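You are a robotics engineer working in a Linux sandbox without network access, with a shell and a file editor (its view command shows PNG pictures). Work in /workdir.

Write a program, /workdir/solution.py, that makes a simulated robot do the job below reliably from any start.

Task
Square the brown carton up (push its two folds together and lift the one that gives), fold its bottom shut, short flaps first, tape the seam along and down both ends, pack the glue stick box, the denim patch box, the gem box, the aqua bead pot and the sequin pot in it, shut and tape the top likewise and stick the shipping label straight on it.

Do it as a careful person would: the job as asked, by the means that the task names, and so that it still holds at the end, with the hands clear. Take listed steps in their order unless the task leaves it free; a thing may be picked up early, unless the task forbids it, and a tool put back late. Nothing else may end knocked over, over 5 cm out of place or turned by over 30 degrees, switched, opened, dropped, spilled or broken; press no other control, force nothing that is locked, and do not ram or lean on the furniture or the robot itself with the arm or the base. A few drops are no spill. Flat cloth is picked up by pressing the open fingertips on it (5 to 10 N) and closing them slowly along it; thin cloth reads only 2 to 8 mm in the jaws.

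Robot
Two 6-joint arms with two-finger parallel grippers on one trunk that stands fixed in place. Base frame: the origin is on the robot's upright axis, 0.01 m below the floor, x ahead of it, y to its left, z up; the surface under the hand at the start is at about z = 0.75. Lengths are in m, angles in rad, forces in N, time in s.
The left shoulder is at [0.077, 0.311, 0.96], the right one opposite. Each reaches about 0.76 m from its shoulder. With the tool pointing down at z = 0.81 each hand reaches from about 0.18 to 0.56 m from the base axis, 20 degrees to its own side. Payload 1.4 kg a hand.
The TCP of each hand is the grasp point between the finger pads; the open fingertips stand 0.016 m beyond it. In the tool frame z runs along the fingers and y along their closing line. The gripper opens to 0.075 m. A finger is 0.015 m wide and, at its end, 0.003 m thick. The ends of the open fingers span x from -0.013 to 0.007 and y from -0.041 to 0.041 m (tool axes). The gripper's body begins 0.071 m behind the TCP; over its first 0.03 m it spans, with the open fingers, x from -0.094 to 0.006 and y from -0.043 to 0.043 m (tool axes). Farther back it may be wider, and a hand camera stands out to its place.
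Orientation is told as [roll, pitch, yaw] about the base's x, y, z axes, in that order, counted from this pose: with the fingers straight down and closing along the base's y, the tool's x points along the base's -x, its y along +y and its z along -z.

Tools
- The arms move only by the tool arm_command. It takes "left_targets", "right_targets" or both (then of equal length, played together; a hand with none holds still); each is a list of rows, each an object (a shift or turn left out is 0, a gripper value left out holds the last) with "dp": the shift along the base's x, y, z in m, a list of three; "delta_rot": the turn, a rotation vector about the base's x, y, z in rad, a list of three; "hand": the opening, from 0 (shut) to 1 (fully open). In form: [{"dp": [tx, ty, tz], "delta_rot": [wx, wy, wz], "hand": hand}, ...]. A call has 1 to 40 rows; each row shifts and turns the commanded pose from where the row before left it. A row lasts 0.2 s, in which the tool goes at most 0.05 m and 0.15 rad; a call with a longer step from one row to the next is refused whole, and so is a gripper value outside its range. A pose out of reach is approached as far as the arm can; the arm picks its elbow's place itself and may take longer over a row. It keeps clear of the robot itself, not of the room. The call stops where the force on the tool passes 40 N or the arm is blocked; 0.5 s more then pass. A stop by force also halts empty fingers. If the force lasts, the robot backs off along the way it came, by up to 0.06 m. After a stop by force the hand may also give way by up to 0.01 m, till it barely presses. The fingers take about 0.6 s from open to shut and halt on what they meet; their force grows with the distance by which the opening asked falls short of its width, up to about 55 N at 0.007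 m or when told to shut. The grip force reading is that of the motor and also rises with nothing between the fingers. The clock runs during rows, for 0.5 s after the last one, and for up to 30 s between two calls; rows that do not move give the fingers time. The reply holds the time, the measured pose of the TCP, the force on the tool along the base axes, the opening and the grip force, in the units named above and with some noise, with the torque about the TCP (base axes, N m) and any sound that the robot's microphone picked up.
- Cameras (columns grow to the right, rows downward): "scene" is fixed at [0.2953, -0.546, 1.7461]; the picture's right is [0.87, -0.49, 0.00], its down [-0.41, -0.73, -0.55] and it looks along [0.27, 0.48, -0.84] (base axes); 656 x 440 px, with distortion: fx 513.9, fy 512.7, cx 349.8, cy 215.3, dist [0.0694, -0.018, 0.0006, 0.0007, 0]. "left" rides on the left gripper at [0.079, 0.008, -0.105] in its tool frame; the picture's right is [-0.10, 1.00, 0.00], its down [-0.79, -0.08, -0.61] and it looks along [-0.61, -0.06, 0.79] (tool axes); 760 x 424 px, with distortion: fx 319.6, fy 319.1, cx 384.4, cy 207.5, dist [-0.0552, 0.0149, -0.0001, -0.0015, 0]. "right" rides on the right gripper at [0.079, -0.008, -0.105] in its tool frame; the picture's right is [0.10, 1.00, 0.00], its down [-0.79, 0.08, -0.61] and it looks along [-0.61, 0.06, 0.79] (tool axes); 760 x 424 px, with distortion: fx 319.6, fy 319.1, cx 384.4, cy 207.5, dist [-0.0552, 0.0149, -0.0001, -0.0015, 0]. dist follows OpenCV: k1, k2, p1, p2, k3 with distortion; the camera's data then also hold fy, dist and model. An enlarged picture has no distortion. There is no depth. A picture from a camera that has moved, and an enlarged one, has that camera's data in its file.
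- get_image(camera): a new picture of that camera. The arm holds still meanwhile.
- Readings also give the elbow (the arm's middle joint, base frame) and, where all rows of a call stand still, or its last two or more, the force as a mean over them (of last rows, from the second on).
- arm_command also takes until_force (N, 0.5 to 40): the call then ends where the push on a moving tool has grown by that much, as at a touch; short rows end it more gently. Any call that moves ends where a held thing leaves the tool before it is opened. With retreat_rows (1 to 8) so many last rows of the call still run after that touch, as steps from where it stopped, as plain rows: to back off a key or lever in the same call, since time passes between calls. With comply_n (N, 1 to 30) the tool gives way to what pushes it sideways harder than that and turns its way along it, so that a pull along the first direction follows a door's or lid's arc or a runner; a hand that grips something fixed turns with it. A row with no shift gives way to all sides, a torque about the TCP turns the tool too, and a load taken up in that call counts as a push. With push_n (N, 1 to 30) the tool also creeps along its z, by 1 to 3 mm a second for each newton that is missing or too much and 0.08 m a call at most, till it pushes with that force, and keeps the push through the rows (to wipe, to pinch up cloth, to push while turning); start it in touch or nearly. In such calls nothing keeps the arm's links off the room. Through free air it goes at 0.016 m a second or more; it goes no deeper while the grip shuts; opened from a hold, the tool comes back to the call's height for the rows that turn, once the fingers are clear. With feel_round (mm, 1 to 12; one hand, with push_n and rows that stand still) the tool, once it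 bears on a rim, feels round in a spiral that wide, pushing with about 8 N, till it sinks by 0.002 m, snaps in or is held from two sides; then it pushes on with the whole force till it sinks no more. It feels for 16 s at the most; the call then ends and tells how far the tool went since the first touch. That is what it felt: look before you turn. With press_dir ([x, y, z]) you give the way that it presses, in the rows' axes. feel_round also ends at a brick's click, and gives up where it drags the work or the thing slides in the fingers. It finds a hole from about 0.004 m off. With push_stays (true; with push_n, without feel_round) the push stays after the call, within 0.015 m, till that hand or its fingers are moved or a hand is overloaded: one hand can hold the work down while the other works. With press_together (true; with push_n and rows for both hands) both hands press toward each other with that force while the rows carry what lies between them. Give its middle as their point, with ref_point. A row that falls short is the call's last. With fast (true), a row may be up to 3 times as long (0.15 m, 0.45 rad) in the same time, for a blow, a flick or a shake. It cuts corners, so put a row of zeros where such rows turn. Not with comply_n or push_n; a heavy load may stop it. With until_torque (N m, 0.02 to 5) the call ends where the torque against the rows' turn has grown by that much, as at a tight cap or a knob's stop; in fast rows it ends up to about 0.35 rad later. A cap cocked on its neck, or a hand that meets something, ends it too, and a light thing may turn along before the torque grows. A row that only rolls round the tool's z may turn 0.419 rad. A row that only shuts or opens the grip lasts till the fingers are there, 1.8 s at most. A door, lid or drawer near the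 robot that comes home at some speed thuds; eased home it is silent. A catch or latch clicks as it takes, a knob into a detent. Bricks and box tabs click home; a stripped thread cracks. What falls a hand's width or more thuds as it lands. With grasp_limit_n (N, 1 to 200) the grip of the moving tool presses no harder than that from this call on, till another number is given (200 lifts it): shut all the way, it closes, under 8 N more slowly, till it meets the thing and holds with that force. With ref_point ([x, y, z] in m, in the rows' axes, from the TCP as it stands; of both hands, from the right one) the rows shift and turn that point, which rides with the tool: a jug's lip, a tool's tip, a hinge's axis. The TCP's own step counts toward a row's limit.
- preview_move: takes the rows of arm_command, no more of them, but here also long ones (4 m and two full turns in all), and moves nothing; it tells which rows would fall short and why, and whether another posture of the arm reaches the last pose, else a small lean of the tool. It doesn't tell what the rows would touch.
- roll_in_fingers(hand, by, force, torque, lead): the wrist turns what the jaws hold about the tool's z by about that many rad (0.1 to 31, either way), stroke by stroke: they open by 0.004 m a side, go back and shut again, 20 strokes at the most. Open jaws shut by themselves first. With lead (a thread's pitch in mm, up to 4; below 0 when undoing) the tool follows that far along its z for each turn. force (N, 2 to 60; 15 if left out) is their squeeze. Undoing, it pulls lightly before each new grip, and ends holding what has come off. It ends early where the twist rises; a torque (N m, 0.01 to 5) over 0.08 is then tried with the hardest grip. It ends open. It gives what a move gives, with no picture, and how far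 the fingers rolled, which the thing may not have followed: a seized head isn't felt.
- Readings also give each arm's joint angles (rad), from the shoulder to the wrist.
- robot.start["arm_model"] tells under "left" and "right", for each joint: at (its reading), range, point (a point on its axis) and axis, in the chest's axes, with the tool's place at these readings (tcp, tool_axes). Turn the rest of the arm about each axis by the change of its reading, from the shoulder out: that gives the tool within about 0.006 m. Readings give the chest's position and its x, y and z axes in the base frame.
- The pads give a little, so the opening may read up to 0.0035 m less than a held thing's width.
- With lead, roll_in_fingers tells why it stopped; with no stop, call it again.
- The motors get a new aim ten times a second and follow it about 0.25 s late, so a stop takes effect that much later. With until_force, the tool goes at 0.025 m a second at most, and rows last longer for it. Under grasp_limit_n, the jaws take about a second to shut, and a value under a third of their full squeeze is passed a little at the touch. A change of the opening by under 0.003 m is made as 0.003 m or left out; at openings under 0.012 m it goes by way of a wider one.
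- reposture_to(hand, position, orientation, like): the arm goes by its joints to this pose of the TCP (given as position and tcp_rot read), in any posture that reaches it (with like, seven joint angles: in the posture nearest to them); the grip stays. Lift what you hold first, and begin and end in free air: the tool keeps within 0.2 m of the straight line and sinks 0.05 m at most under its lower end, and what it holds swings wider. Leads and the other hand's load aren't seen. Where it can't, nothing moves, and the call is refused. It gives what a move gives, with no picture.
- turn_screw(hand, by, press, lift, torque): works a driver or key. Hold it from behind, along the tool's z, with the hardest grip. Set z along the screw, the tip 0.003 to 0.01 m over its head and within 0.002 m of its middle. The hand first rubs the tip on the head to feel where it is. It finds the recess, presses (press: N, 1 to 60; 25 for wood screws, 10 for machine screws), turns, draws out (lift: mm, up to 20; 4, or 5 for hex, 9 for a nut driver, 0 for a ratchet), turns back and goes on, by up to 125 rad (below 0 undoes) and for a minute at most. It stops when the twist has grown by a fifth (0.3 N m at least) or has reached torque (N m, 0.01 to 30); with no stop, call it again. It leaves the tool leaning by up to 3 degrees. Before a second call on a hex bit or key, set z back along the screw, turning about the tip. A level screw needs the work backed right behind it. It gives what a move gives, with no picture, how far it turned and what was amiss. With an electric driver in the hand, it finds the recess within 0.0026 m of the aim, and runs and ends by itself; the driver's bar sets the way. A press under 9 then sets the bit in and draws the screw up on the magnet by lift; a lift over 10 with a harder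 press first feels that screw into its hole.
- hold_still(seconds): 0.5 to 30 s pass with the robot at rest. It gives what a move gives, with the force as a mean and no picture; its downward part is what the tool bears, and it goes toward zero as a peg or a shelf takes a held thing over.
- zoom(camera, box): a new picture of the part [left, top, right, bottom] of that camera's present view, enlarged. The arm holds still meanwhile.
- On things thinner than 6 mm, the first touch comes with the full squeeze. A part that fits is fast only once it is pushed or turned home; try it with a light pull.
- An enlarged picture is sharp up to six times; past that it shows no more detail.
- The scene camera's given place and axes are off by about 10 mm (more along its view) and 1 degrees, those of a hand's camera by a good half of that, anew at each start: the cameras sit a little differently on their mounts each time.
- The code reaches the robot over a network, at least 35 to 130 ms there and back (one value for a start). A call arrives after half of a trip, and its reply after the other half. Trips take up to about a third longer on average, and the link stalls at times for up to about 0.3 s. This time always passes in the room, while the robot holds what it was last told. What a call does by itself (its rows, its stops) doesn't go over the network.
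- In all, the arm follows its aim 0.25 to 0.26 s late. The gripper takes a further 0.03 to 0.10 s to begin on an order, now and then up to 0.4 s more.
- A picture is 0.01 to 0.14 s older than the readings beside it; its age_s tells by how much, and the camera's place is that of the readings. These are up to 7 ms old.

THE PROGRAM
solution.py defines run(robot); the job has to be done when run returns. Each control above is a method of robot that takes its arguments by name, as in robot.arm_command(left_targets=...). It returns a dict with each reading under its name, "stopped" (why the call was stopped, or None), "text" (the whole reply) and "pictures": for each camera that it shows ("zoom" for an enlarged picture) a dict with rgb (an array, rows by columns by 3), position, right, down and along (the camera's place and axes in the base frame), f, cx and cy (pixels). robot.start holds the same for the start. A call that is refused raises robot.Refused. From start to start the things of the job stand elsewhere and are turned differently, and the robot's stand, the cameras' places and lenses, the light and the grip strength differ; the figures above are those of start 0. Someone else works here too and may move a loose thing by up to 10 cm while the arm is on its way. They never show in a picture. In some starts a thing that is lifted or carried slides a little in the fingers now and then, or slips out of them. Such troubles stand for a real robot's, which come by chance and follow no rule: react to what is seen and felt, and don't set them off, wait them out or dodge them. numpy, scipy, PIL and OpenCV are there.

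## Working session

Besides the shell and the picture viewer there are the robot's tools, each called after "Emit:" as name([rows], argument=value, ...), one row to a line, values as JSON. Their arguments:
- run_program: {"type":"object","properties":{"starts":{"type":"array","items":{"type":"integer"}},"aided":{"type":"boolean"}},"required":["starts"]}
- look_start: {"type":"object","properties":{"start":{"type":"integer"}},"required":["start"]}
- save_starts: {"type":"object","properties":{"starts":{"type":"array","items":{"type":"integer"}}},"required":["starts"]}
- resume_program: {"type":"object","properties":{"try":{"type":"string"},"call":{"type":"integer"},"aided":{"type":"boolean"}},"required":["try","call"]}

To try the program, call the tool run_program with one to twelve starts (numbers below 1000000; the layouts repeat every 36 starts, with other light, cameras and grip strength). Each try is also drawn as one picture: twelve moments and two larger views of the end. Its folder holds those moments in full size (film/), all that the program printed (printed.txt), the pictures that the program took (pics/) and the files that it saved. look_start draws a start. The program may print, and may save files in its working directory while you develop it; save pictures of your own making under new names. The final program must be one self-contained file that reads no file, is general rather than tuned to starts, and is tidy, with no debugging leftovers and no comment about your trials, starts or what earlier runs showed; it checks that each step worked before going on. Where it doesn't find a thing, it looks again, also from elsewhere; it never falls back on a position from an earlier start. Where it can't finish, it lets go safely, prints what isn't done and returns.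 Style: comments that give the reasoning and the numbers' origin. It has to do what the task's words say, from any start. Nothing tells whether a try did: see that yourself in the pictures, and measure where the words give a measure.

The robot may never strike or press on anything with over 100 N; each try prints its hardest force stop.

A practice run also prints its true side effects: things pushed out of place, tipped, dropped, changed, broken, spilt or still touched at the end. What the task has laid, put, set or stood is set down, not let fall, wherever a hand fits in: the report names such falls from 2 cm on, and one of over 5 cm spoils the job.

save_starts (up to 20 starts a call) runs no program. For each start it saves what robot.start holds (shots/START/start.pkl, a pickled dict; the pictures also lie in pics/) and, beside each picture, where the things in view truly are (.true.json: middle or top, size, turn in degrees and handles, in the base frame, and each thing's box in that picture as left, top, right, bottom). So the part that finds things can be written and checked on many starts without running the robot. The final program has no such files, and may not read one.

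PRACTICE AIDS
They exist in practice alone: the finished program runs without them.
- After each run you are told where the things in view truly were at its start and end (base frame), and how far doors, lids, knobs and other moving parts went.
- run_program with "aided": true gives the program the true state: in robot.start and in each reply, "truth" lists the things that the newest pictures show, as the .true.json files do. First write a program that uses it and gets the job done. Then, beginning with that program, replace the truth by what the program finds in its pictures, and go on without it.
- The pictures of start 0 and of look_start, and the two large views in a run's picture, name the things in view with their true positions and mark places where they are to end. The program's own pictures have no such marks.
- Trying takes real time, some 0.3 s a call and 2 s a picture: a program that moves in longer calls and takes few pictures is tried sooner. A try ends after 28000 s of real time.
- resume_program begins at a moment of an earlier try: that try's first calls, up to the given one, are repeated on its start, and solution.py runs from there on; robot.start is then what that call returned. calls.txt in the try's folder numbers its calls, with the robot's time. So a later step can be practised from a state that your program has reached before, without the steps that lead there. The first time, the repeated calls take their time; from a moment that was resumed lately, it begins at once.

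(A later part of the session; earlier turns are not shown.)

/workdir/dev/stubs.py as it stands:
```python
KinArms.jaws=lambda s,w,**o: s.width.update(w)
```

```bash
cd /workdir && cat dev/k75*.py dev/k80*.py
```

```text
# ----------------------------------------------------------------------------
# Folding the flaps
# ----------------------------------------------------------------------------
# Angles in degrees through which the jaws lead a short flap. It stays at about the last.
OUTWARD, INWARD = (-18, -36, -54, -26), (17, 34, 50, 30)


def plan_bend(bench, walls, angles):
    """`walls` gives, for one hand or both, the short wall whose upper flap it bends."""
    carton, end = bench.carton, bench.carton.up
    states = [carton] * 2 + [carton.changed(flaps={(end, tuple(walls.values())): angle * DEG}) for angle in (*angles, angles[-1])]
    if angles[0] > 0:  # the flap's edges then square the carton
        states[3:] = [state.sheared(np.clip(state.corner, 86 * DEG, 94 * DEG)) for state in states[3:]]
    grips, cost = flap_grips(SHORT)
    off = vec(np.r_[0.04, np.zeros(len(states) - 2), 0.04], 0, 0)
    options = {side: (stacked([state.flap_frames()[end, wall] for state in states]) @ grips[:, None].shifted(off), cost) for side, wall in walls.items()}
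    score, plan = bench.weigh(options, dict.fromkeys(walls, FLAP_OPENING), [state.boxes() for state in states], alone=True)
    return score, (plan, states[-1])


def bend_flaps(bench, choices, angles):
    """Bend short flaps in the jaws, which neither shoves nor shears the carton."""
    arms = bench.arms
    plan, bent = approach(bench, CARTON, "bend a short flap", lambda: [plan_bend(bench, walls, angles) for walls in choices], FLAP_OPENING)
    grip_flaps(bench, plan)
    bench.carton = bent
    # The crease's moment would lift that end of the carton with about 1 N.
    arms.move(step_of(plan, 2), speed=0.04, push=dict.fromkeys(plan, -3 * (angles[0] > 0) * EZ))
    arms.move({side: stroke[3:-2] for side, stroke in plan.items()}, speed=0.04)
    arms.move(step_of(plan, -2), speed=0.04, push=dict.fromkeys(plan, ZERO))
    arms.jaws(dict.fromkeys(plan, FLAP_OPENING))
    arms.move(step_of(plan, -1), speed=0.1)
    find_carton(bench)


def flap_pushes(frames):
    """Ways for shut fingertips to follow a flap's outer face through its `frames`, and their costs."""
    follow = frames[-1].turn_to(frames) * vec(0, 0.3)[:, None, None, None]
    turned = (rot(follow) @ ATTITUDES[:, None]).reshape(-1, len(frames), 3, 3)
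    strokes = Pose(frames @ (0.064, 0, -CARD / 2), turned) @ Pose(-TIP)
    return strokes, 1 - dot(turned[..., 2], frames.R[..., 2]).mean(-1)


def plan_fold(bench):
    """To stay in, a short flap has to be pushed far into the carton."""
    carton, end = bench.carton.sheared(np.pi / 2), bench.carton.up
    angles = np.linspace(carton.flaps[end, SHORT_WALLS], 122 * DEG, 7)
    states = [carton.changed(flaps={(end, SHORT_WALLS): pair}) for pair in (angles[0] - 22 * DEG, *angles)]
    frames = {side: stacked([state.flap_frames()[end, wall] for state in states]) for side, wall in carton.left_to_right(SHORT_WALLS).items()}
    boxes = [state.boxes() for state in states[1:2] + states[1:]]
    score, plan = bench.weigh({side: flap_pushes(frames[side]) for side in SIDES}, dict.fromkeys(SIDES, 0), boxes)
    return score, (plan, frames, carton.changed(flaps={(end, SHORT_WALLS): 85 * DEG}))


def fold_pair(bench):
    """Fold both short flaps at once, so that the two pushes cancel and the carton stays where it is."""
    arms = bench.arms
    plan, frames, folded = approach(bench, CARTON, "fold the short flaps", lambda: [plan_fold(bench)], 0)
    before, bench.carton = bench.carton, folded
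    for k, force in enumerate((0, 2, 3, 4, 4.5, 5, 6), 1):  # a short flap's crease yields at 4.8 N
        arms.move(step_of(plan, k), speed=0.06, push={side: force * frames[side].R[k, :, 2] for side in SIDES})
    bench.wait(30)
    arms.move({side: plan[side][-2:0:-1] for side in SIDES}, speed=0.1, push=dict.fromkeys(SIDES, ZERO))
    find_carton(bench, before)


def near_and_far(carton):
    return sorted(LONG_WALLS, key=lambda wall: -carton.walls().p[wall] @ carton.lid.R[:, 1])


def plan_tuck(bench):
    """The left jaws start the far long flap, while the right tip holds its short flap down: 10 degrees proud, it would jam."""
    end, wall, short = bench.carton.up, near_and_far(bench.carton)[1], bench.carton.left_to_right(SHORT_WALLS)[RIGHT]
    carton = bench.carton.changed(flaps={(end, short): 95 * DEG})
    states = [carton] * 2 + [carton.changed(flaps={(end, wall): max(angle * DEG, carton.flaps[end, wall])}) for angle in (18, 36)]
    grips, cost = flap_grips(LONG)
    off = vec(0.045, 0, 0, 0)
    folds = stacked([state.flap_frames()[end, wall] for state in states]) @ grips[:, None].shifted(vec(off, 0, 0))
    across, attitude = grid((-0.04, -0.025, 0.025, 0.04), range(len(ATTITUDES)))
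    tips = carton.flap_frames()[end, short] @ vec(0.052, across[:, None], -CARD / 2 - off)
    holds = Pose(tips, ATTITUDES[attitude, None]) @ Pose(-TIP)
    score, plan = bench.weigh({LEFT: (folds, cost), RIGHT: (holds, 0.3 * tilt(ATTITUDES[attitude]) ** 2)},
                              {LEFT: 0.02, RIGHT: 0}, [state.boxes() for state in states])
    return score, (plan, states[-1])


def shut_flap(bench, wall, side):
    """Push a long flap shut and keep it pressed down. The other hand has hold of the carton and pushes back."""
    arms, carton, end, brace = bench.arms, bench.carton, bench.carton.up, OTHER[side]
    angles = np.linspace(carton.flaps[end, wall], 89 * DEG, 13)
    states = [carton.changed(flaps={(end, wall): angle}) for angle in np.r_[angles[0] - 25 * DEG, angles]]
    frames = stacked([state.flap_frames()[end, wall] for state in states])
    plan = bench.choose("shut a long flap", {side: flap_pushes(frames)}, {side: 0}, [state.boxes() for state in states[1:2] + states[1:]])
    bench.travel(step_of(plan, 0), {side: 0})
    for k in range(1, len(states)):
        push = min(4 * (k - 1), 7.5) * frames.R[k, :, 2]  # a long flap's crease yields at 7.5 N
        arms.move(step_of(plan, k), speed=0.05, push={side: push, brace: (*-0.9 * push[:2], arms.push[brace][2])})
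        # A tip that trails slides toward the crease, where it needs ever more force.
        if k < len(states) - 2:
            arms.settle(side, tolerance=0.004, tries=2)
        require(length(arms.pose(side).p - arms.aim[side].p) < 0.016, "the fingertip slid off its place on a long flap")
    arms.press({side: -HOLD_FORCE * EZ})
    bench.carton = states[-1]


def fold_long_flaps(bench):
    arms, end = bench.arms, bench.carton.up
    plan, tucked = approach(bench, CARTON, "fold a long flap", lambda: [plan_tuck(bench)], {LEFT: FLAP_OPENING, RIGHT: 0})
    before, (near, far) = bench.carton, near_and_far(bench.carton)
    arms.move({RIGHT: plan[RIGHT][1]}, speed=0.05, push={RIGHT: -1.5 * EZ})
    grip_flaps(bench, {LEFT: plan[LEFT]})
    arms.move({LEFT: plan[LEFT][2:]}, speed=0.04, push={LEFT: -3 * EZ})
    arms.move({RIGHT: plan[RIGHT][0]}, speed=0.1, push={RIGHT: ZERO})
    bench.carton = tucked
    shut_flap(bench, near, RIGHT)
    arms.move({LEFT: plan[LEFT][2]}, speed=0.05, push={LEFT: ZERO})
    arms.jaws({LEFT: FLAP_OPENING})
    bench.carton = bench.carton.changed(flaps={(end, far): max(16 * DEG, before.flaps[end, far])})
    arms.move({LEFT: plan[LEFT][2].shifted(0.04 * bench.carton.flap_frames().R[end, far, :, 0])}, speed=0.1)
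    shut_flap(bench, far, LEFT)
    bench.wait(20)
    bench.carton = before.changed(flaps={(end, LONG_WALLS): 53 * DEG})
    arms.move({side: arms.aim[side].shifted(0.065 * EZ - 0.03 * before.walls().R[wall, :, 2])
               for side, wall in zip(SIDES, (far, near))}, speed=0.06, push=dict.fromkeys(SIDES, ZERO))
    find_carton(bench, before)


# ----------------------------------------------------------------------------
# The tape gun
# ----------------------------------------------------------------------------
HANDLE_WIDTH, HANDLE_OPENING = 0.022, 0.05
# For taping the hand has to hold the gun the other way round than it can take it from where it lies.
CARRY_GRIPS = Pose((-0.09, -0.027, 0.024), down(0, np.arange(-10, 31, 5) * DEG))
TAPING_GRIP = Pose((-0.08, -0.027, 0.024), down(np.pi, 0))


def take_gun(bench, grips, *destinations):
    def plans():
        strokes = stacked([bench.places[GUN] @ grips @ Pose(-0.06 * EZ)] + [place @ grips for place in (bench.places[GUN], *destinations)], 1)
        score, plan = bench.without(GUN).weigh({RIGHT: (strokes, tilt(grips.R) ** 2)}, {RIGHT: HANDLE_OPENING}, alone=True)
        return [(score, (plan,))]

    plan, = approach(bench, GUN, "take the tape gun", plans, HANDLE_OPENING)
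    bench.take(RIGHT, GUN, plan[RIGHT][1], HANDLE_WIDTH, 200)


def check_gun_in_hand(bench):
    """See how the gun sits. The pads fix it across the handle, but it may slide and swing between them."""
    bench.check_hold(RIGHT)
    (_, pose, origin), (parts, inside, outside, _) = bench.held[RIGHT], LOOKS[GUN]
    views, hand = bench.views(RIGHT), bench.arms.pose(RIGHT)
    x, quality = fit_outline(views, lambda x: hand @ nudge(x) @ pose @ parts[:1], (0.008, 0.002, 0.006, 0.01, 0.06, 0.01), inside, outside,
                             reaches=(40, 30, 20, 10, 5, 5))
    if quality > GOOD_FIT:
        bench.note_hold(RIGHT, GUN, nudge(x) @ pose, origin)


def park_gun(bench):
    """Lay the gun crosswise at the right, out of the way and where the hand can take it either way round."""
    x, y, yaw = grid(np.arange(0.3, 0.53, 0.02), np.arange(-0.6, -0.35, 0.02), np.arange(-180, 180, 10) * DEG)
    places = planar(x, y, bench.table, yaw) @ Pose(-TAPING_GRIP.p * (1, 1, 0))
    points, others = places[:, None] @ GUN_SHAPE.balls()[:, :3], bench.without(GUN)
    cost = (((x - 0.39) / 0.1) ** 2 + excess(points[..., 1].max(-1), -0.45, 0.08) + crowding(others, points, 0.06)
            + excess(bench.carton.boxes().distance(points).min(-1), 0.1, -0.04) + footing(bench, places @ GUN_CENTRE + 0.03 * EX))
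    grips = stacked([TAPING_GRIP, *CARRY_GRIPS[2::5]])
    plan = others.choose("park the tape gun", {RIGHT: (places[:, None] @ grips, cost)}, {RIGHT: HANDLE_OPENING})
    place = plan[RIGHT][0] @ TAPING_GRIP.inv()
    take_gun(bench, CARRY_GRIPS, place)
    if bench.gun_home is None:
        bench.gun_home = bench.held[RIGHT][2]
    bench.set_down(RIGHT, place)


def return_gun(bench):
    home = bench.gun_home
    take_gun(bench, CARRY_GRIPS, home)
    bench.set_down(RIGHT, home)
    has_moved(bench, GUN, [RIGHT])
    require((home.gap(bench.places[GUN]) < (0.02, 0.15)).all(), "the tape gun is not back in its place")


def gun_on_lid(x, z, lean):
    return Pose(vec(x, 0, z), rot(-EY, lean) @ axes(EY, -EZ)) @ Pose(-ROLLER)


# The roller's way in the lid's frame: x, z, lean of the gun in degrees, and push along x and z.
END = LONG / 2 + CARD + ROLLER_RADIUS
ROLL_FORCE, HOLD_FORCE, PIN_FORCE = 5.0, 12.0, 19.0
UP_FIRST_END = [(-END - 0.035, -0.048, 40, 0, 0), (-END - 0.004, -0.05, 40, 0, 0), (-END, -0.052, 40, ROLL_FORCE, 0),
                (-END, -0.006, 40, ROLL_FORCE, 0), (-END, -0.006, 40, 0, 0), (-END + 0.002, 0.014, 25, 0, 0)]
FIRST_HALF = [(-0.116, 0.014, 10, 0, 0), (-0.114, 0.0125, 10, 0, -ROLL_FORCE), (-0.015, 0.0125, 10, 0, -ROLL_FORCE)]
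SECOND_HALF = [(0.05, 0.0125, 10, 0, -ROLL_FORCE), (0.118, 0.0125, 0, 0, -ROLL_FORCE), (0.118, 0.0125, 0, 0, 0)]
DOWN_LAST_END = [(END + 0.006, 0.016, -30, 0, 0), (END + 0.008, -0.012, -54, 0, 0), (END, -0.012, -54, 0, 0),
                 (END, -0.012, -54, -ROLL_FORCE, 0), (END, -0.062, -54, -ROLL_FORCE, 0)]
CUT = [(END, -0.07, -50, -2, 0), (END + 0.006, -0.07, -22, -2, 0)]
CLEAR = [(END + 0.03, -0.06, -22, 0, 0), (END + 0.03, 0.045, -12, 0, 0), (0.0, 0.05, 15, 0, 0)]


def gun_stroke(bench, way):
    x, z, lean = np.transpose(way)[:3]
    return bench.carton.lid @ gun_on_lid(x, z, lean * DEG) @ bench.held[RIGHT][1].inv()


def roll_tape(bench, way):
    for pose, (*_, along, up) in zip(gun_stroke(bench, way), way):
        bench.arms.move({RIGHT: pose}, speed=0.025 if along or up else 0.05, push={RIGHT: bench.carton.lid.R @ (along, 0, up)})
        bench.check_hold(RIGHT)


def plan_beside_gun(bench, way, holds, cost, opening):
    """The best of the left hand's `holds` on the lid (poses of its fingertips) while the gun goes its `way`."""
    gun = gun_stroke(bench, way[:1] + way)
    strokes = bench.carton.lid @ holds[:, None].shifted(vec(0, 0, np.r_[0.05, np.zeros(len(way))])) @ Pose(-TIP)
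    return bench.weigh({RIGHT: (gun[None], 0), LEFT: (strokes, cost)}, {LEFT: opening, RIGHT: HANDLE_WIDTH})


def plan_straddle(bench):
    lean, twist, face = grid(np.arange(0, 60, 5) * DEG, np.arange(-20, 21, 10) * DEG, (0, np.pi))
    holds = Pose((0.06, 0, 0), rot(EZ, twist) @ rot(EY, lean) @ rot(EZ, face) @ TOOL_DOWN)
    return plan_beside_gun(bench, FIRST_HALF, holds, (lean - 0.5) ** 2 + twist**2, FULL_OPENING)


def plan_pin(bench):
    """A fingertip pins the carton to the table; near a corner it would only be a pivot."""
    x, attitude = grid((0.0, 0.05, 0.08, 0.105), range(len(ATTITUDES)))
    holds = Pose(vec(x, -0.066, 0), ATTITUDES[attitude])
    return plan_beside_gun(bench, SECOND_HALF[-1:] + DOWN_LAST_END[::2] + CUT[1:] + CLEAR[:2], holds, 0.5 * tilt(holds.R) ** 2 + (x / 0.08) ** 2, 0)


def as_taping(bench):
    """The bench as it will be, with the flaps down and the gun in the hand."""
    held = {RIGHT: (GUN, TAPING_GRIP.inv(), None), **bench.held}
    return bench.without(GUN).supposing(carton=bench.carton.changed(flaps={bench.carton.up: np.pi / 2}), held=held,
                                        load={LEFT: NO_BALLS, RIGHT: GUN_SHAPE.at(held[RIGHT][1]).balls()})


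def rate_taping(bench):
    bench = as_taping(bench)
    first_end = bench.weigh({RIGHT: (gun_stroke(bench, UP_FIRST_END)[None], 0)}, {RIGHT: HANDLE_WIDTH}, alone=True)
    return first_end[0] + plan_straddle(bench)[0] + plan_pin(bench)[0]


def tape_seam(bench):
    """Up the right end, along the seam and down the left end, while the left hand holds the flaps down and steadies the carton."""
    arms = bench.arms
    take_gun(bench, TAPING_GRIP[None])

    def plans():
        (score, hold), (more, pin) = plan_straddle(as_taping(bench)), plan_pin(as_taping(bench))
        return [(score + more, ({RIGHT: gun_stroke(bench, UP_FIRST_END), LEFT: hold[LEFT].shifted(0.02 * EZ)}, hold[LEFT], pin[LEFT]))]

    _, hold, pin = approach(bench, CARTON, "tape the seam", plans, {LEFT: FULL_OPENING})
    check_gun_in_hand(bench)
    ajar, shut = bench.carton, as_taping(bench).carton
    arms.move({LEFT: hold[1]}, speed=0.05, push={LEFT: -HOLD_FORCE * EZ})
    bench.carton = shut
    roll_tape(bench, UP_FIRST_END + FIRST_HALF)
    arms.press({LEFT: ZERO})
    arms.move({LEFT: hold[0]})
    bench.rest(LEFT)
    roll_tape(bench, SECOND_HALF)
    bench.travel({LEFT: pin[0]}, {LEFT: 0})
    arms.move({LEFT: pin[1]}, speed=0.05)
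    arms.press({LEFT: -PIN_FORCE * EZ}, rows=6)
    roll_tape(bench, DOWN_LAST_END + CUT + CLEAR[:2])
    arms.press({LEFT: ZERO})
    arms.move({LEFT: pin[0]})
    bench.rest(LEFT)
    roll_tape(bench, CLEAR[2:])
    bench.set_down(RIGHT, bench.held[RIGHT][2])
    find_carton(bench, ajar)


def tape_holds(bench):
    """Whether the flaps are down and the tape shows along the seam and down both ends."""
    lid = bench.carton.lid
    views = bench.look(lid.p - 0.02 * EZ, {LEFT: lid.R @ (1, 0.2, 0.7), RIGHT: lid.R @ (-1, 0.2, 0.7)}, 0.33)
    return (bench.carton.flaps[bench.carton.up] == np.pi / 2).all()
```

```bash
cd /workdir && cat dev/k85*.py dev/k90*.py dev/k95*.py
```

```text
# ----------------------------------------------------------------------------
# Packing
# ----------------------------------------------------------------------------
ITEM_GRIP = 12.0
# Two rows along the carton. The fingers' roots leave no room to set anything nearer to a long wall.
SLOTS = {"aqua bead pot": (-0.087, -0.034), "gem box": (-0.074, 0.036), "sequin pot": (-0.03, -0.034),
         "glue stick box": (0.03, 0.037), "denim patch box": (0.056, -0.033)}


def carton_floor(bench):
    return Pose(vec(*bench.carton.lid.p[:2], bench.table + 2 * CARD), bench.carton.lid.R)


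def plan_packing(bench, name):
    (long, wide, high), (x, y), floor = ITEM_SIZES[name], SLOTS[name], carton_floor(bench)
    turn, lean, roll, along, inward = grid(np.arange(0, 360, 20 if long == wide else 180) * DEG, np.arange(-20, 41, 5) * DEG, np.arange(-18, 19, 6) * DEG,
                                           np.unique(np.linspace(-1, 1, 7) * (long / 2 - 0.014) * (long > wide)), vec(3, 8, 13) * DEG)
    grip = Pose(vec(along, 0, max(0.02, high - 0.012)), down(0, lean))

    def rolled(angle, opening):
        """The jaws may close at a slant, since the thing rights itself; the lower fingertip has to stay over the ground."""
        return grip.turned(angle[:, None] * EX).shifted(np.outer(np.maximum(TIP[2] + 0.002 + opening / 2 * np.abs(angle) - grip.p[:, 2], 0), EZ))

    pick = bench.places[name] @ planar(0, 0, 0, turn) @ rolled(roll, FULL_OPENING)
    put = floor @ planar(x, y, 0, np.pi) @ rolled(-np.sign(y) * inward, wide)
    # On the way in, hand and camera keep to the middle; up there the arm reaches only with a leaning hand.
    aside = 0.6 * unit(floor.inv() @ ARM_ROOT[LEFT])[1]
    entry = [floor @ Pose(vec(-0.09 * np.sin(a), -0.07 * b, z), down(np.pi, a, b))
             for a, b, z in ((np.maximum(lean, 0.65), aside, 0.215), (np.maximum(lean, 0.3), 0.6 * aside, 0.11))]
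    strokes = stacked([pick.shifted(0.05 * EZ), pick, *entry, put.shifted(0.04 * EZ), put], 1)
    cost = (roll / 0.2) ** 2 + (along / 0.06) ** 2 + lean**2 + (inward / 0.25) ** 2
    score, plan = bench.weigh({LEFT: (strokes, cost)}, {LEFT: wide - 0.01}, touched=(CARTON, name, BOARD), alone=True)
    return score, (plan,)


def draw_nearer(bench, name):
    """Drag a thing that is too far to grip toward the left arm, with a fingertip pressed on it."""
    def plans():
        place, (long, wide, high) = bench.places[name], ITEM_SIZES[name]
        toward = unit((ARM_ROOT[LEFT] - place.p) * (1, 1, 0))
        tips = place @ vec(0, 0, high) + np.outer((0, 0, 0.07, 0.07), toward) + np.outer((0.04, 0, 0, 0.04), EZ)
        score, plan = bench.weigh({LEFT: (Pose(tips, ATTITUDES[:, None]) @ Pose(-TIP), tilt(ATTITUDES) ** 2)}, {LEFT: 0}, touched=(name, BOARD), alone=True)
        return [(score, (plan,))]

    stroke = approach(bench, name, f"reach the {name}", plans, 0)[0][LEFT]
    bench.arms.settle(LEFT)
    bench.arms.move({LEFT: stroke[1]}, speed=0.04, push={LEFT: -3 * EZ})
    bench.arms.move({LEFT: stroke[2]}, speed=0.04)
    bench.arms.move({LEFT: stroke[3]}, speed=0.06, push={LEFT: ZERO})
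    find(bench, name, stroke[2].p)


def pack_item(bench, name):
    arms, wide = bench.arms, ITEM_SIZES[name][1]
    stroke = approach(bench, name, f"pack the {name}", lambda: [plan_packing(bench, name)], min(wide + 0.026, FULL_OPENING))[0][LEFT]
    bench.take(LEFT, name, stroke[1], wide - 0.001, ITEM_GRIP)
    bench.travel({LEFT: stroke[2]})
    arms.move({LEFT: stroke[3:5]}, speed=0.06)
    arms.settle(LEFT, tolerance=0.003, tries=2)
    arms.move({LEFT: stroke[5]}, speed=0.04)
    bench.check_hold(LEFT)
    arms.jaws({LEFT: wide + 0.008})
    bench.packed.append(bench.forget_hold(LEFT))
    arms.move({LEFT: stroke[4:1:-1]}, speed=0.08)
    find_carton(bench)


def rate_packing(bench):
    """How well the things would go in, if they lay within easy reach."""
    handy = planar(0.42, 0.38, bench.table + 0.05, np.pi / 2)
    return plan_bend(bench, bench.carton.left_to_right(SHORT_WALLS), OUTWARD)[0] + sum(plan_packing(bench.supposing(places={name: handy}), name)[0] for name in SLOTS) / 2


def pack(bench):
    if not bench.packed:
        bring_carton(bench, TOP, rate_packing, lambda x, y, yaw: ((x - 0.42) / 0.05) ** 2 + (y / 0.08) ** 2 + ((yaw - 40) / 30) ** 2)
    if bench.carton.flaps[TOP, SHORT_WALLS].max() > -12 * DEG:
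        # The hand with its camera is nearly as long as the carton, so the short flaps have to make way.
        bend_flaps(bench, [bench.carton.left_to_right(SHORT_WALLS)], OUTWARD)
    for _ in range(len(SLOTS) + 3):
        scores = {name: plan_packing(bench, name)[0] for name in SLOTS if name in bench.places}
        if not scores:
            break
        name = min(scores, key=scores.get)
        if scores[name] > 8 and length((bench.places[name].p - ARM_ROOT[LEFT])[:2]) > 0.5:
            draw_nearer(bench, name)
        else:
            pack_item(bench, name)
    bench.look(carton_floor(bench).p, {RIGHT: EZ}, 0.36)
    require(len(bench.packed) == len(SLOTS), "not all things are in the carton")


# ----------------------------------------------------------------------------
# The label
# ----------------------------------------------------------------------------
LABEL_OPENING, LABEL_GRIP, LABEL_PRESS = 0.025, 25.0, 6.0
LABEL_BITE = 0.014  # so far the jaws reach over the 0.024 that stand out from the feeder
LABEL_HANG = LABEL_LONG - LABEL_BITE
# The label droops from the jaws. It lands on its far edge, and the jaws come down round that edge by these angles.
LAYING = vec(45, 32, 20, 10, 4) * DEG


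def laying_stroke(goal, tips):
    """The fingertips' poses `tips` on the label, led to where the label lies at `goal`, and then drawn off it."""
    arc = vec(LABEL_HANG * (1 - 0.99 * np.cos(LAYING)), 0, 0.99 * LABEL_HANG * np.sin(LAYING))
    off = np.r_[np.zeros(len(arc)), 1][:, None] * (0.008 * EZ - 0.03 * tips.R[..., None, :, 2])
    return goal @ Pose(tips.p[..., None, :] + np.vstack([arc, arc[-1]]) + off, (rot(EY, 20 * DEG) @ tips.R)[..., None, :, :]) @ Pose(-TIP)


def plan_label(bench):
    """The best scored plan for laying the label lengthwise on a long flap, clear of the seam."""
    goals = [bench.carton.lid @ planar(0, y, 0, turn) for y in (-0.044, 0.044) for turn in (0, np.pi)]
    return min((plan_laying(bench, goal) for goal in goals), key=lambda scored: scored[0])


def plan_laying(bench, goal):
    slant, face = grid(np.arange(-50, 51, 5) * DEG, (-1, 1))
    tips = Pose(vec(LABEL_BITE - LABEL_LONG / 2, -0.022 * np.sin(slant), 0), rot(EZ, slant) @ axes(EX, face[:, None] * EY))
    pitched = Pose(tips.p, rot(EY, 15 * DEG) @ tips.R)[:, None].shifted([(-0.04, 0, 0.004), ZERO, (-0.015, 0, 0.075)])
    taking, laying = bench.places[FEEDER] @ LABEL_ON_FEEDER @ pitched @ Pose(-TIP), laying_stroke(goal, tips)
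    strokes = Pose(np.hstack([taking.p, laying.p]), np.hstack([taking.R, laying.R]))
    score, plan = bench.weigh({RIGHT: (strokes, 2 * slant**2)}, {RIGHT: 0.012}, touched=(CARTON, FEEDER), alone=True)
    return score, (plan, goal)


def take_label(bench):
    """Pinch the label off its feeder. Returns the stroke that lays it on the carton, and its place there."""
    arms = bench.arms
    label = bench.places[FEEDER] @ LABEL_ON_FEEDER
    views = sum((bench.look(label.p, {RIGHT: label.R @ eye}, 0.24) for eye in ((-0.7, 0.7, 1), (-0.7, -0.7, 1), (-1, 0, 0.5))), [])
    place, quality = fit_place(views, LOOKS[FEEDER][0], bench.places[FEEDER], *LOOKS[FEEDER][1:3], height=0.004)
    if quality < GOOD_FIT:
        find(bench, FEEDER, label.p)
        raise Failed("the label was not where it had been seen")
    bench.places[FEEDER] = place
    plan, goal = bench.decide("stick the label on", [plan_label(bench)])
    stroke = plan[RIGHT]
    bench.travel({RIGHT: stroke[0]}, {RIGHT: LABEL_OPENING})
    arms.move({RIGHT: stroke[0].toward(stroke[1], 0.5)}, speed=0.04)
    arms.settle(RIGHT)
    arms.move({RIGHT: stroke[1]}, speed=0.03)
    arms.settle(RIGHT, tries=2)
    arms.jaws({RIGHT: 0}, grasp_limit_n=LABEL_GRIP)
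    slipped = stroke[1].inv() @ arms.pose(RIGHT)
    arms.move({RIGHT: stroke[2]}, speed=0.04)
    hanging = Boxes.spanning((-0.04, 0.05, -0.035, 0.035, -0.004, 0.004)).at(Pose(R=rot(EY, 25 * DEG)).shifted(-0.02 * EZ))
    bench.load[RIGHT] = hanging.at(stroke[1].inv() @ place @ LABEL_ON_FEEDER).balls()
    return stroke[3:] @ Pose(slipped.p * (1, 0, 1)), goal


def plan_dabs(bench, spots, opening):
    """Left-hand poses over and on each of the spots in turn."""
    tips = np.repeat(spots, 2, 0) + np.resize([0.012 * EZ, ZERO], (2 * len(spots), 3))
    cost = tilt(ATTITUDES) ** 2 + (opening > 0) * 100 * (ATTITUDES[:, 2, 1] ** 2 + (ATTITUDES[..., 1] @ bench.carton.lid.R[:, 0]) ** 2)
    return bench.choose("press the label on", {LEFT: (Pose(tips, ATTITUDES[:, None]) @ Pose(-TIP), cost)}, {LEFT: opening})[LEFT]


def dab(bench, stroke):
    """Press spot by spot, since rubbing would drag the carton along. The last press stays."""
    for k in range(0, len(stroke), 2):
        bench.arms.move({LEFT: stroke[max(k - 2, 0):k + 1:2]}, speed=0.06, push={LEFT: ZERO})
        bench.arms.move({LEFT: stroke[k + 1]}, speed=0.02, push={LEFT: -LABEL_PRESS * EZ})


def stick_label(bench):
    arms, (x0, y0, _) = bench.arms, bench.carton.middle.p
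    if plan_label(bench)[0] > 3:
        bring_carton(bench, None, lambda there: plan_label(there)[0], lambda x, y, yaw: ((x - x0) / 0.08) ** 2 + ((y - y0) / 0.08) ** 2 + ((yaw - 35) / 30) ** 2)
    bench.rest(LEFT)
    stroke, goal = take_label(bench)
    bench.travel({RIGHT: stroke[0]})
    arms.settle(RIGHT)
    bench.look(goal.p + 0.04 * EZ, {LEFT: goal.R @ (0.6, 0, 1)}, 0.26)
    arms.move({RIGHT: stroke[1:-1]}, speed=0.03)
    bench.load[RIGHT] = NO_BALLS
    hold = plan_dabs(bench, goal @ vec((0.042, 0.018, -0.006), 0, 0), 0)
    bench.travel({LEFT: hold[0].shifted(0.03 * EZ)}, {LEFT: 0})
    dab(bench, hold)
    # The glue clings to the lower finger, which is drawn out from under the label while that is held.
    arms.move({RIGHT: stroke[-2].shifted(0.004 * EZ)}, {RIGHT: 0.012}, speed=0.01)
    arms.move({RIGHT: stroke[-1]}, speed=0.02)
    arms.move({LEFT: hold[-2].shifted(0.03 * EZ)}, speed=0.06, push={LEFT: ZERO})
    bench.rest(RIGHT)
    for opening in (0.016, 0.054):
        dabs = plan_dabs(bench, goal @ vec(np.linspace(0.046, -0.046, 5), 0, 0), opening)
        bench.travel({LEFT: dabs[0].shifted(0.02 * EZ)}, {LEFT: opening})
        dab(bench, dabs)
        arms.move({LEFT: dabs[-2].shifted(0.02 * EZ)}, speed=0.06, push={LEFT: ZERO})
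    find_carton(bench)


# ----------------------------------------------------------------------------
# The job
# ----------------------------------------------------------------------------
def taping_wish(x, y, yaw):
    """The left hand fits beside the gun only with the seam at a slant, which grows with the carton's place to the left."""
    return ((x - 0.46) / 0.03) ** 2 + ((y + 0.06) / 0.06) ** 2 + ((yaw - 42 - 110 * y) / 7) ** 2


def rate_closing(bench):
    folded = bench.carton.sheared(np.pi / 2).changed(flaps={(bench.carton.up, SHORT_WALLS): 85 * DEG})
    return rate_taping(bench.supposing(carton=folded)) + plan_tuck(bench.supposing(carton=folded))[0]


def fold_short_flaps(bench, end):
    bring_carton(bench, end, rate_closing, taping_wish)
    # Pushed by fingertips, the open tube would shear until its short flaps stand between the long ones.
    for wall in SHORT_WALLS if end == BOTTOM else ():
        if bench.carton.flaps[end, wall] < 15 * DEG:
            bend_flaps(bench, [{side: wall} for side in SIDES], INWARD)
    fold_pair(bench)
    require(bench.carton.flaps[end, SHORT_WALLS].min() > 70 * DEG, "a short flap sprang back")


def shut_long_flaps(bench, end):
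    bring_carton(bench, end, rate_closing, taping_wish)
    fold_long_flaps(bench)
    require(bench.carton.flaps[end, LONG_WALLS].min() > 40 * DEG, "a long flap stayed up")


def tape(bench):
    if rate_taping(bench) > 6:
        bring_carton(bench, None, rate_taping, taping_wish)
    tape_seam(bench)
    require(tape_holds(bench), "the tape does not hold all along")


JOB = [("finding the things", survey), ("laying the tape gun ready", park_gun), ("squaring the carton up", square_up),
       ("folding the short bottom flaps", lambda bench: fold_short_flaps(bench, BOTTOM)),
       ("folding the long bottom flaps", lambda bench: shut_long_flaps(bench, BOTTOM)),
       ("taping the bottom", tape), ("turning the carton over", roll_over), ("packing", pack),
       ("folding the short top flaps", lambda bench: fold_short_flaps(bench, TOP)),
       ("folding the long top flaps", lambda bench: shut_long_flaps(bench, TOP)),
       ("taping the top", tape), ("sticking the label on", stick_label)]
TIDYING = "putting the tape gun back", return_gun
TRIES = 3


def back_off(bench):
    """Stop pushing, put back what is held, let go and bring both hands to rest, as far as that goes."""
    arms = bench.arms
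    for side in SIDES:
        arms.press({side: ZERO})
        arms.anchor(side)
    for side in sorted(SIDES, key=lambda side: side in bench.held):
        try:
            if side not in bench.held and 0.001 < arms.opening(side) < 0.03:
                arms.jaws({side: FLAP_OPENING})
            bench.withdraw(side)
            if side in bench.held:
                bench.set_down(side, bench.held[side][2])
            bench.rest(side)
        except (Failed, bench.robot.Refused) as trouble:
            print(f"While backing off: {trouble}.")


def look_again(bench):
    """After a mishap, see how the carton stands and where anything that was lost has got to."""
    find_carton(bench)
    for name in SHAPES:
        if name not in (*bench.places, *bench.packed):
            find(bench, name, bench.lost_at)


def attempt(bench, what, step):
    for again in range(TRIES):
        try:
            if again and step is not survey:
                look_again(bench)
            step(bench)
            return True
        except (Failed, bench.robot.Refused) as trouble:
            print(f"While {what}: {trouble}.")
            back_off(bench)
    return False


def run(robot):
    bench = Bench(robot)
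    left_over = list(itertools.dropwhile(lambda step: attempt(bench, *step), JOB))
    if bench.gun_home is not None and not attempt(bench, *TIDYING):
        left_over.append(TIDYING)
    back_off(bench)
    print("Not done: " + ", ".join(what for what, _ in left_over) + "." if left_over else "The carton is packed, taped and labelled.")
```

```bash
cd /workdir && ls runs | tail -12; dev/Z 065 12 2 16 31 7 28 0 22 1 2>&1 | cut -c1-230 | head -70; cat dev/Z | head -30
```

```text
064_start22
064_start28
064_start31
065_start0
065_start1
065_start12
065_start16
065_start2
065_start22
065_start28
065_start31
065_start7
awk: fatal: cannot open file `/workdir/runs/053_start12/log.txt' for reading: No such file or directory
awk: fatal: cannot open file `/workdir/runs/053_start2/log.txt' for reading: No such file or directory
awk: fatal: cannot open file `/workdir/runs/053_start16/log.txt' for reading: No such file or directory
awk: fatal: cannot open file `/workdir/runs/053_start31/log.txt' for reading: No such file or directory
awk: fatal: cannot open file `/workdir/runs/053_start7/log.txt' for reading: No such file or directory
awk: fatal: cannot open file `/workdir/runs/053_start0/log.txt' for reading: No such file or directory
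awk: fatal: cannot open file `/workdir/runs/053_start22/log.txt' for reading: No such file or directory
awk: fatal: cannot open file `/workdir/runs/053_start1/log.txt' for reading: No such file or directory
== 12 
== 2 
== 16 
== 31 
== 7 
== 28 
== 0 
== 22 
== 1 
#!/bin/bash
# Z run starts : stops by step
r=$1; shift
for s in "$@"; do echo -n "== $s "; awk '/^> STEP/{st=$3} /!!/{t=$0; sub(/.*!! */,"",t); gsub(/heard: (rip|snap)(, (rip|snap))*/,"",t); if(t~/[a-z]/){k=(t~/robot.s body/)?"body":(t~/other arm/)?"arm":(t~/force on the/)?"force":(t~/thud/)?"thud":(t~/left the tool/)?"lost":substr(t,1,70); printf "%s%s:%s ",st,$1,k}}' /workdir/runs/$(printf %03d $r)_start$s/log.txt | cut -c1-${W:-300}; echo; done | grep .
```

```bash
cd /workdir && ls -t dev | head -30; cat dev/job.py | head -120
```

```text
Z
Q
X
T
set.py
k70_carton.py
k95_main.py
k75_flaps.py
k65_find.py
stubs.py
k90_label.py
k85_pack.py
k80_tape.py
k50_bench.py
k30_plan.py
k20_arms.py
m.png
vw.py
sim.py
devlib.py
k10_base.py
F
a.py
P
J
names.py
job.py
S
k40_things.py
k60_eyes.py

# ---- whole job with vision checked against (and, with SUBST, mended by) the truth ----
SUBST = True; LAST = 12; FIRST = None
def print(*a): log('>P', *a)
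def mm(v): return np.round(1000 * np.asarray(v)).astype(int)
def fresh(robot, n0):
    robot.seen = set().union(*[e['truth'] for e in VIEWLOG[n0:]]); return robot.seen
def truth_carton(b, n0, guess):
    r = b.robot
    if sum(k.startswith('brown carton') for k in fresh(r, n0)) < 4: return None
    t = true_carton(r, guess.changed(guess.pose.shifted(-b.off))); return t.changed(t.pose.shifted(b.off))
def differ(a, t):
    d, w, f = a.middle.p - t.middle.p, length(a.middle.turn_to(t.middle)) / DEG, (a.flaps - t.flaps) / DEG
    c = (a.corner - t.corner) / DEG
    return f"d{mm(d)} r{w:.0f} c{c:.0f} f{np.round(f[:, :].ravel()[np.abs(f).argmax()]):.0f}@{np.abs(f).argmax()}", length(d[:2]) > 0.012 or w > 6 or abs(c) > 8 or np.abs(f).max() > 14
def show(c):
    m = c.middle.p
    return f"({m[0]:.3f},{m[1]:.3f},{c.lid.yaw / DEG - 90:.0f}) up{c.up} c{c.corner / DEG:.0f} " + ' '.join(','.join(f'{a / DEG:.0f}' for a in e) for e in c.flaps)
_find_carton, _has_moved, _locate, _check_gun = find_carton, has_moved, locate, check_gun_in_hand
def find_carton(b, *g):
    n0, exp, err, views = len(VIEWLOG), b.carton, None, []
    try: views = _find_carton(b, *g)
    except Failed as e: err = e
    t = truth_carton(b, n0, exp)
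    EVENTS.append(dict(kind='carton', n=b.robot.n, views=(n0, len(VIEWLOG)), exp=plain(exp), guesses=plain(g), got=plain(b.carton), truth=plain(t), step=b.step, state=b.robot.state_fn()))
    if t is not None:
        text, bad = differ(b.carton, t)
        log(f'> #{b.robot.n} C', show(t), '| moved', differ(t, exp)[0], '| seen', text, 'BAD' * int(bad), err or '')
        if SUBST and (bad or err):
            t.flaps[(exp.flaps == np.pi / 2) & (np.abs(t.flaps - np.pi / 2) < 0.1)] = np.pi / 2
            if t.up is not None: t = t.put(Pose(t.middle.p, axes(t.pose.R[:, 2] * (1, 1, 0), EZ * t.pose.R[2, 0])), b.table)
            b.carton, err = t, None
    if err: raise err
    return views
def has_moved(b, name, sides):
    n0, exp = len(VIEWLOG), b.carton; st = b.robot.state_fn()
    out = _has_moved(b, name, sides)
    EVENTS.append(dict(kind='moved', name=name, n=b.robot.n, views=(n0, n0 + (len(sides) or 2)), out=out, step=b.step, state=st))
    if out: log(f'> #{b.robot.n} has_moved', name)
    return out
def locate(b, name, views, near, reach=None):
    ok = _locate(b, name, views, near, reach)
    if hasattr(b, 'off') and b.robot.truth:
        t = true_place(b.robot, name).shifted(b.off); p = b.places.get(name, t); d = p.p - t.p
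        w = 0 if 'pot' in name else wrap(p.yaw - t.yaw, np.pi if name in ITEM_SIZES else 2 * np.pi) / DEG
        log('>' if not ok or length(d) > 0.006 or abs(w) > 4 else '-', f'#{b.robot.n} locate', name, ok, mm(d), round(w))
    return ok
def check_gun_in_hand(b):
    was = b.held[RIGHT][1] if RIGHT in b.held else None; n0 = len(VIEWLOG); st = b.robot.state_fn()
    _check_gun(b); now = b.held[RIGHT][1]
    EVENTS.append(dict(kind='gun', n=b.robot.n, views=(n0, len(VIEWLOG)), step=b.step, state=st))
    s = ''
    if 'red tape gun' in fresh(b.robot, n0): s = 'handle err ' + str(mm(b.arms.pose(RIGHT) @ now @ (-0.129, -0.027, 0.029) - b.off - b.robot.truth['red tape gun']['handles'][0]))
    log(f'> #{b.robot.n} gun roller', mm(now @ ROLLER - was @ ROLLER), s)
def experiment(robot, A):
    b = DevBench(robot, A)
    for k, step in list(enumerate(JOB + [TIDYING]))[getattr(b, 'step', 0) if FIRST is None else FIRST:LAST + 1]:
        b.step = k; robot.states[robot.n] = robot.state_fn(); log(f'> STEP {k} #{robot.n} t={A.reply["t"]:.0f}')
        ok = attempt(b, *step)
        if k == 0 and ok and robot.truth:
            robot.seen = set(robot.truth); d = {n: p.p - true_place(robot, n).p for n, p in b.places.items()}; d[CARTON] = b.carton.middle.p - true_carton(robot).middle.p
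            b.off = vec(*np.median(list(d.values()), 0)[:2], d[CARTON][2])
            log('> off', mm(b.off), 'worst', max((mm(length((v - b.off)[:2])), n) for n, v in d.items()))
        if not ok: log('> GAVE UP', k); break
    else: b.step = LAST + 1; log(f'> END #{robot.n} t={A.reply["t"]:.0f}')
    if LAST == 12 and ok: back_off(b)
```

```bash
cd /workdir && dev/Z 65 12 2 16 31 7 28 0 22 1; grep -h "other arm" runs/065_start12/log.txt | head -3 | cut -c1-500; sed -n 1,60p dev/vw.py | grep -n "def " 
```

```text
== 12 2#97:force 2#104:force 2#105:force 2#106:force 2#107:force 2#139:force 11#789:arm 11#791:arm 11#792:arm 11#793:arm 11#794:arm 11#796:arm 
== 2 5#345:arm 5#346:arm 5#347:arm 5#348:arm 5#349:arm 10#928:arm 10#929:arm 10#930:arm 10#931:arm 10#932:arm 10#933:arm 10#936:arm 10#937:arm 
== 16 2#95:force 2#102:force 2#103:force 10#747:arm 10#748:arm 10#749:arm 10#750:arm 10#751:arm 
== 31 5#340:arm 5#341:arm 5#342:arm 5#343:arm 5#344:arm 10#764:arm 10#765:arm 10#766:arm 10#767:arm 10#768:arm 10#769:arm 10#770:the left forearm leant on something, up to 4 N 10#773:arm 
== 7 5#386:arm 5#387:arm 5#388:arm 5#389:arm 5#390:arm 5#391:the left forearm leant on something, up to 6 N /  8#741:body 8#743:body 8#765:lost 10#996:arm 10#997:arm 10#998:arm 10#999:arm 10#1000:arm 10#1001:arm 11#1067:arm 11#1069:arm 
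== 28 5#549:arm 5#550:arm 5#551:arm 5#552:arm 5#553:arm 5#554:the left forearm leant on something, up to 10 N 5#555:arm 5#556:arm 8#806:body 
== 0 2#126:force 2#127:force 2#132:force 2#133:force 2#134:force 7#621:lost 7#645:thud 
== 22 
== 1 3#140:body 3#156:body 3#158:body 3#164:body 3#305:body 3#328:body 3#330:body 
#789 arm_ t=1689.1 | R[0.461 0.008 0.917] e[ 24 -23  70] r[0 1 0] F[1 3 1] w0.2  !! right hand out of reach, approached as far as the arm can: row 1 (row 1: the arm would meet the other arm; short by 0.015 m and 0.017 rad)
#791 arm_ t=1696.2 | L[ 0.512 -0.013  0.867] e[-3  3 14] r[1 2 1] F[-3  1  3] w0.0  !! left hand out of reach, approached as far as the arm can: row 2 (row 2: the arm would meet the other arm; short by 0.01 m and 0.0 rad)
#792 arm_ t=1697.0 | L[ 0.513 -0.012  0.872] e[-2  5 30] r[0 2 1] F[-2  0  4] w0.0  !! left hand out of reach, approached as far as the arm can: row 1 (row 1: the arm would meet the other arm; short by 0.032 m and 0.035 rad)
4:exec(_src[_src.index('def true_flat'):_src.index('OFFSETS =')]); exec(_src[_src.index('def plain'):_src.index('class DevBench')])
7:    def __init__(s,truth,table): s.truth=truth; s.seen=set(truth); s.table=table
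8:def bench_at(n,s,call=None):
10:def run_views(n,s,sel=None):
25:def survey_truth(V):
30:def draw(v,boxes,col=(255,0,255),im=None,k=1):
37:def ortho(V,frame,x,y,res,pick='median'):
44:def colour_views(V,gain=None,z=0.74):
48:def draw_parts(v,parts,im=None,k=1,col=(255,0,255)):
53:def painted(v):
57:def crop(im,px,w=120,h=90,k=2):
60:def trace(n,s,a,z):
```

```bash
cd /workdir && grep -n "def \|^[A-Z_]* =" dev/vw.py dev/sim.py dev/stubs.py | cut -c1-170; cat dev/S dev/F
```

```text
dev/vw.py:4:exec(_src[_src.index('def true_flat'):_src.index('OFFSETS =')]); exec(_src[_src.index('def plain'):_src.index('class DevBench')])
dev/vw.py:7:    def __init__(s,truth,table): s.truth=truth; s.seen=set(truth); s.table=table
dev/vw.py:8:def bench_at(n,s,call=None):
dev/vw.py:10:def run_views(n,s,sel=None):
dev/vw.py:25:def survey_truth(V):
dev/vw.py:30:def draw(v,boxes,col=(255,0,255),im=None,k=1):
dev/vw.py:37:def ortho(V,frame,x,y,res,pick='median'):
dev/vw.py:44:def colour_views(V,gain=None,z=0.74):
dev/vw.py:48:def draw_parts(v,parts,im=None,k=1,col=(255,0,255)):
dev/vw.py:53:def painted(v):
dev/vw.py:57:def crop(im,px,w=120,h=90,k=2):
dev/vw.py:60:def trace(n,s,a,z):
dev/vw.py:70:def mm(v): return np.round(1000*np.asarray(v)).astype(int)
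dev/vw.py:72:    def __init__(s,v): s.v=v
dev/vw.py:73:    def pose(s,k): return tool_pose(k,s.v.joints[k])
dev/vw.py:74:def events(n,s,kind):
dev/vw.py:79:        def load(e=e):
dev/sim.py:5:    def __init__(s):
dev/sim.py:7:    def play(s,paths,widths=None,push=None,**o):
dev/sim.py:11:    def pose(s,k): return s.aim[k]
dev/sim.py:12:    def opening(s,k): return max(s.width[k],0.016)
dev/sim.py:13:    def force(s,k): return ZERO
dev/sim.py:15:    def __init__(s): pass
dev/sim.py:16:    def wait(s,t): s.arms.t+=t
dev/sim.py:17:    def views(s,*k): s.arms.t+=2*len(k); return []
dev/sim.py:18:    def decide(s,what,plans):
dev/sim.py:22:def require(c,t):
dev/sim.py:24:def find_carton(b,*a): return []
dev/sim.py:25:def has_moved(*a): return False
dev/sim.py:26:def find(b,name,near): b.places[name]=Pose(vec(*(b.arms.aim[LEFT]@TIP)[:2],b.places[name].p[2]),b.places[name].R)
dev/sim.py:27:def check_gun_in_hand(b): pass
dev/sim.py:28:def fit_place(v,parts,near,*a,**k): return near,1
dev/sim.py:29:def fit_outline(v,m,spread,*a,**k): return np.zeros(len(spread)),1
dev/sim.py:31:def kin(s):
#!/bin/bash
# S first,last layouts...   (two processes)
export OMP_NUM_THREADS=1 OPENBLAS_NUM_THREADS=1; r=$1; shift
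echo "$@" | tr ' ' '\n' | xargs -P2 -n1 python3 /workdir/dev/sim.py $r 2>&1 | tee /tmp/sim.txt | sort -n -s
#!/bin/bash
# only the flagged words of a sim output
awk '{s=$1; f=0; for(i=2;i<=NF;i++){ if($i=="FAILED")f=1; if(f||$i~/!/||$i~/^\(/) s=s" "$i}; print s}' ${1:-/tmp/sim.txt} | sed 's/0\./\./g; s/|//g' | sort -n
```

```bash
cd /workdir && sed -n 1,24p dev/vw.py | cut -c1-260; sed -n 60,85p dev/vw.py | cut -c1-260; ls runs/065_start2 | head -20; ls -t /tmp/*.py | head -5; sed -n 345,348p runs/065_start2/calls.txt | cut -c1-400
```

```text
exec(open('/workdir/dev/off.py').read())
import time
_src=open('/workdir/dev/devlib.py').read()
exec(_src[_src.index('def true_flat'):_src.index('OFFSETS =')]); exec(_src[_src.index('def plain'):_src.index('class DevBench')])
log=print
class TR:
    def __init__(s,truth,table): s.truth=truth; s.seen=set(truth); s.table=table
def bench_at(n,s,call=None):
    S=pickle.load(open(rundir(n,s)+'/states.pkl','rb')); b=bench0(); vars(b).update(unplain(S[max(k for k in S if call is None or k<=call)])); return b
def run_views(n,s,sel=None):
    d=rundir(n,s); L=pickle.load(open(d+'/views.pkl','rb')); H=hist(n,s); b=bench_at(n,s)
    shots=[h for h in H if h['call'] in('get_image','zoom')]
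    fs=sorted(glob.glob(d+'/pics/*.png'),key=lambda f:int(os.path.basename(f).split('_')[0]))[-len(shots):]
    F={h['n']:(f,h) for h,f in zip(shots,fs)}; V=[]
    off=H[-1]['offset']; ROOT_SHIFT.update(H[-1].get('root',{}))
    if int(n)==59:
        E,b.features=pickle.load(open(f'/workdir/dev/cal/cal{s}.pkl','rb')); off={}
        for k,x in zip(SIDES,E): off[k],b.mount_errors[k],ROOT_SHIFT[k]=x[:6],nudge(x[6:12]),x[12:]
    run_views.bench=b
    for e in L:
        if sel and not sel(e): continue
        f,h=F[e['n']]; k=e['side']
        v=View(loadpic(f),k,{m:q+off[m]-h['offset'][m] for m,q in((k,e['q']),(OTHER[k],e['other']))},e['opening'],b.mounts[k]@b.mount_errors[k]); v.e=e; v.file=f; V.append(v)
    return V
def trace(n,s,a,z):
    "yields call number, true carton (in my frame), true-ish hand poses"
    H=hist(n,s); b=bench_at(n,s,a); c=b.carton.changed(b.carton.pose.shifted(-b.off))
    for h in H:
        if not a<=h['n']<=z or 'left_position' not in h: continue
        JOINT_ZERO.update(h['offset']); ROOT_SHIFT.update(h['root'])
        A=object.__new__(Arms); A.reply=h; A.sent={k:Pose(*v) for k,v in h['sent'].items()}
        T={t['name']:t for t in h.get('truth') or []}
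        if sum(k.startswith('brown carton') for k in T)>=4: c=true_carton(TR(T,b.table),c)
        yield h,c.changed(c.pose.shifted(b.off)),{k:A.pose(k) for k in SIDES}
def mm(v): return np.round(1000*np.asarray(v)).astype(int)
class StillArms:
    def __init__(s,v): s.v=v
    def pose(s,k): return tool_pose(k,s.v.joints[k])
def events(n,s,kind):
    "yields event, bench at that time, its coloured views"
    E=pickle.load(open(rundir(n,s)+'/events.pkl','rb')); L=pickle.load(open(rundir(n,s)+'/views.pkl','rb'))
    for e in E:
        if e['kind']!=kind: continue
        def load(e=e):
            ns={x['n'] for x in L[e['views'][0]:e['views'][1]]}; V=run_views(n,s,lambda x:x['n'] in ns)
            b=bench0(); vars(b).update(unplain(e['state'])); colour_views(V,b.gains); b.arms=StillArms(V[-1]); return b,V
        yield unplain({k:v for k,v in e.items() if k!='state'}),load
calls.txt
events.pkl
film
film.png
hist.pkl
log.txt
pics
printed.txt
solution.py
states.pkl
views.pkl
/tmp/t3.py
/tmp/e2.py
/tmp/t1.py
/tmp/t2.py
/tmp/e1.py
345 712.9 s arm_command
346 713.8 s arm_command
347 715.1 s arm_command
348 716.8 s arm_command
```

```bash
cd /workdir && cat /tmp/t3.py; grep -n "def link_frames" -A14 dev/k10*.py; grep -n "^ARM_\|^JOINT_\|^ROOT\|^LINK\|^TOOL" dev/k10*.py
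```

```text
exec(open('/workdir/dev/vw.py').read())
names=['fing']*24+['hand']*7+['cam','rod','rod']+['wrist']*3+['fore']*4+['upper']*3
for s in (12,2,7,0,28,16,31):
    o=[];ok=[]
    for h in hist(65,s):
        if 'left_position' not in h or h['n']<80: continue
        JOINT_ZERO.update(h['offset']); ROOT_SHIFT.update(h['root'])
        def gap(true):
            B=[]
            for k in SIDES:
                q=arm_posture(k,read_pose(h,k))[0]; c,r=arm_balls(k,q+true*JOINT_ZERO[k],h[k+'_gripper_width']); B.append((c-(1-true)*ROOT_SHIFT[k],r))
            d=length(B[0][0][:,None]-B[1][0])-B[0][1][:,None]-B[1][1]; i,j=np.unravel_index(d.argmin(),d.shape); return int(1000*d.min()),f'{names[i]}{i}-{names[j]}{j}'
        g=gap(0)
        if 'other arm' in h.get('text',''): o.append((h['n'],g,gap(1)[0]))
        elif g[0]<25: ok.append((g,h['n']))
    print(s,[x for k,x in enumerate(o) if k==0 or x[0]>o[k-1][0]+1],'OK',sorted(ok)[:3])
194:def link_frames(side, q):
195-    """Frames at the starts of the three links (z along each), and the TCP's."""
196-    heading, pitches = rot(EZ, MIRROR[side] * q[..., 0]), link_pitches(q)
197-    frames, at = [], ARM_ROOT[side] + ROOT_SHIFT[side] + SHOULDER_OUT * heading[..., 0]
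198-    for i, link in enumerate(LINKS):
199-        frames.append(Pose(at, heading @ rot(EY, pitches[..., i])))
200-        at = frames[-1] @ (link * EZ)
201-    R = frames[-1].R @ rot(EX, MIRROR[side] * (q[..., 4] - np.pi / 2)) @ rot(EZ, MIRROR[side] * q[..., 5])
202-    return frames + [Pose(at + apply(R, WRIST_TO_TCP), R)]
203-
204-
205-def tool_pose(side, q):
206-    return link_frames(side, np.asarray(q))[-1]
207-
208-
20:TOOL_DOWN = np.diag([-1.0, 1.0, -1.0])  # tool axes at roll = pitch = yaw = 0
155:ARM_ROOT = {LEFT: vec(0.06, 0.3, 0.96), RIGHT: vec(0.06, -0.3, 0.96)}
157:ROOT_SHIFT, JOINT_ZERO = dict.fromkeys(SIDES, ZERO), dict.fromkeys(SIDES, np.zeros(6))
160:LINKS = UPPER_ARM, FOREARM, WRIST_LINK = vec(0.264, 0.2522, 0.074)
162:JOINT_LOW = vec(-2.583, -1.536, 0.035, -1.536, 0.035, -2.059)
163:JOINT_HIGH = vec(3.019, 2.059, 3.054, 1.536, 3.107, 2.059)
```

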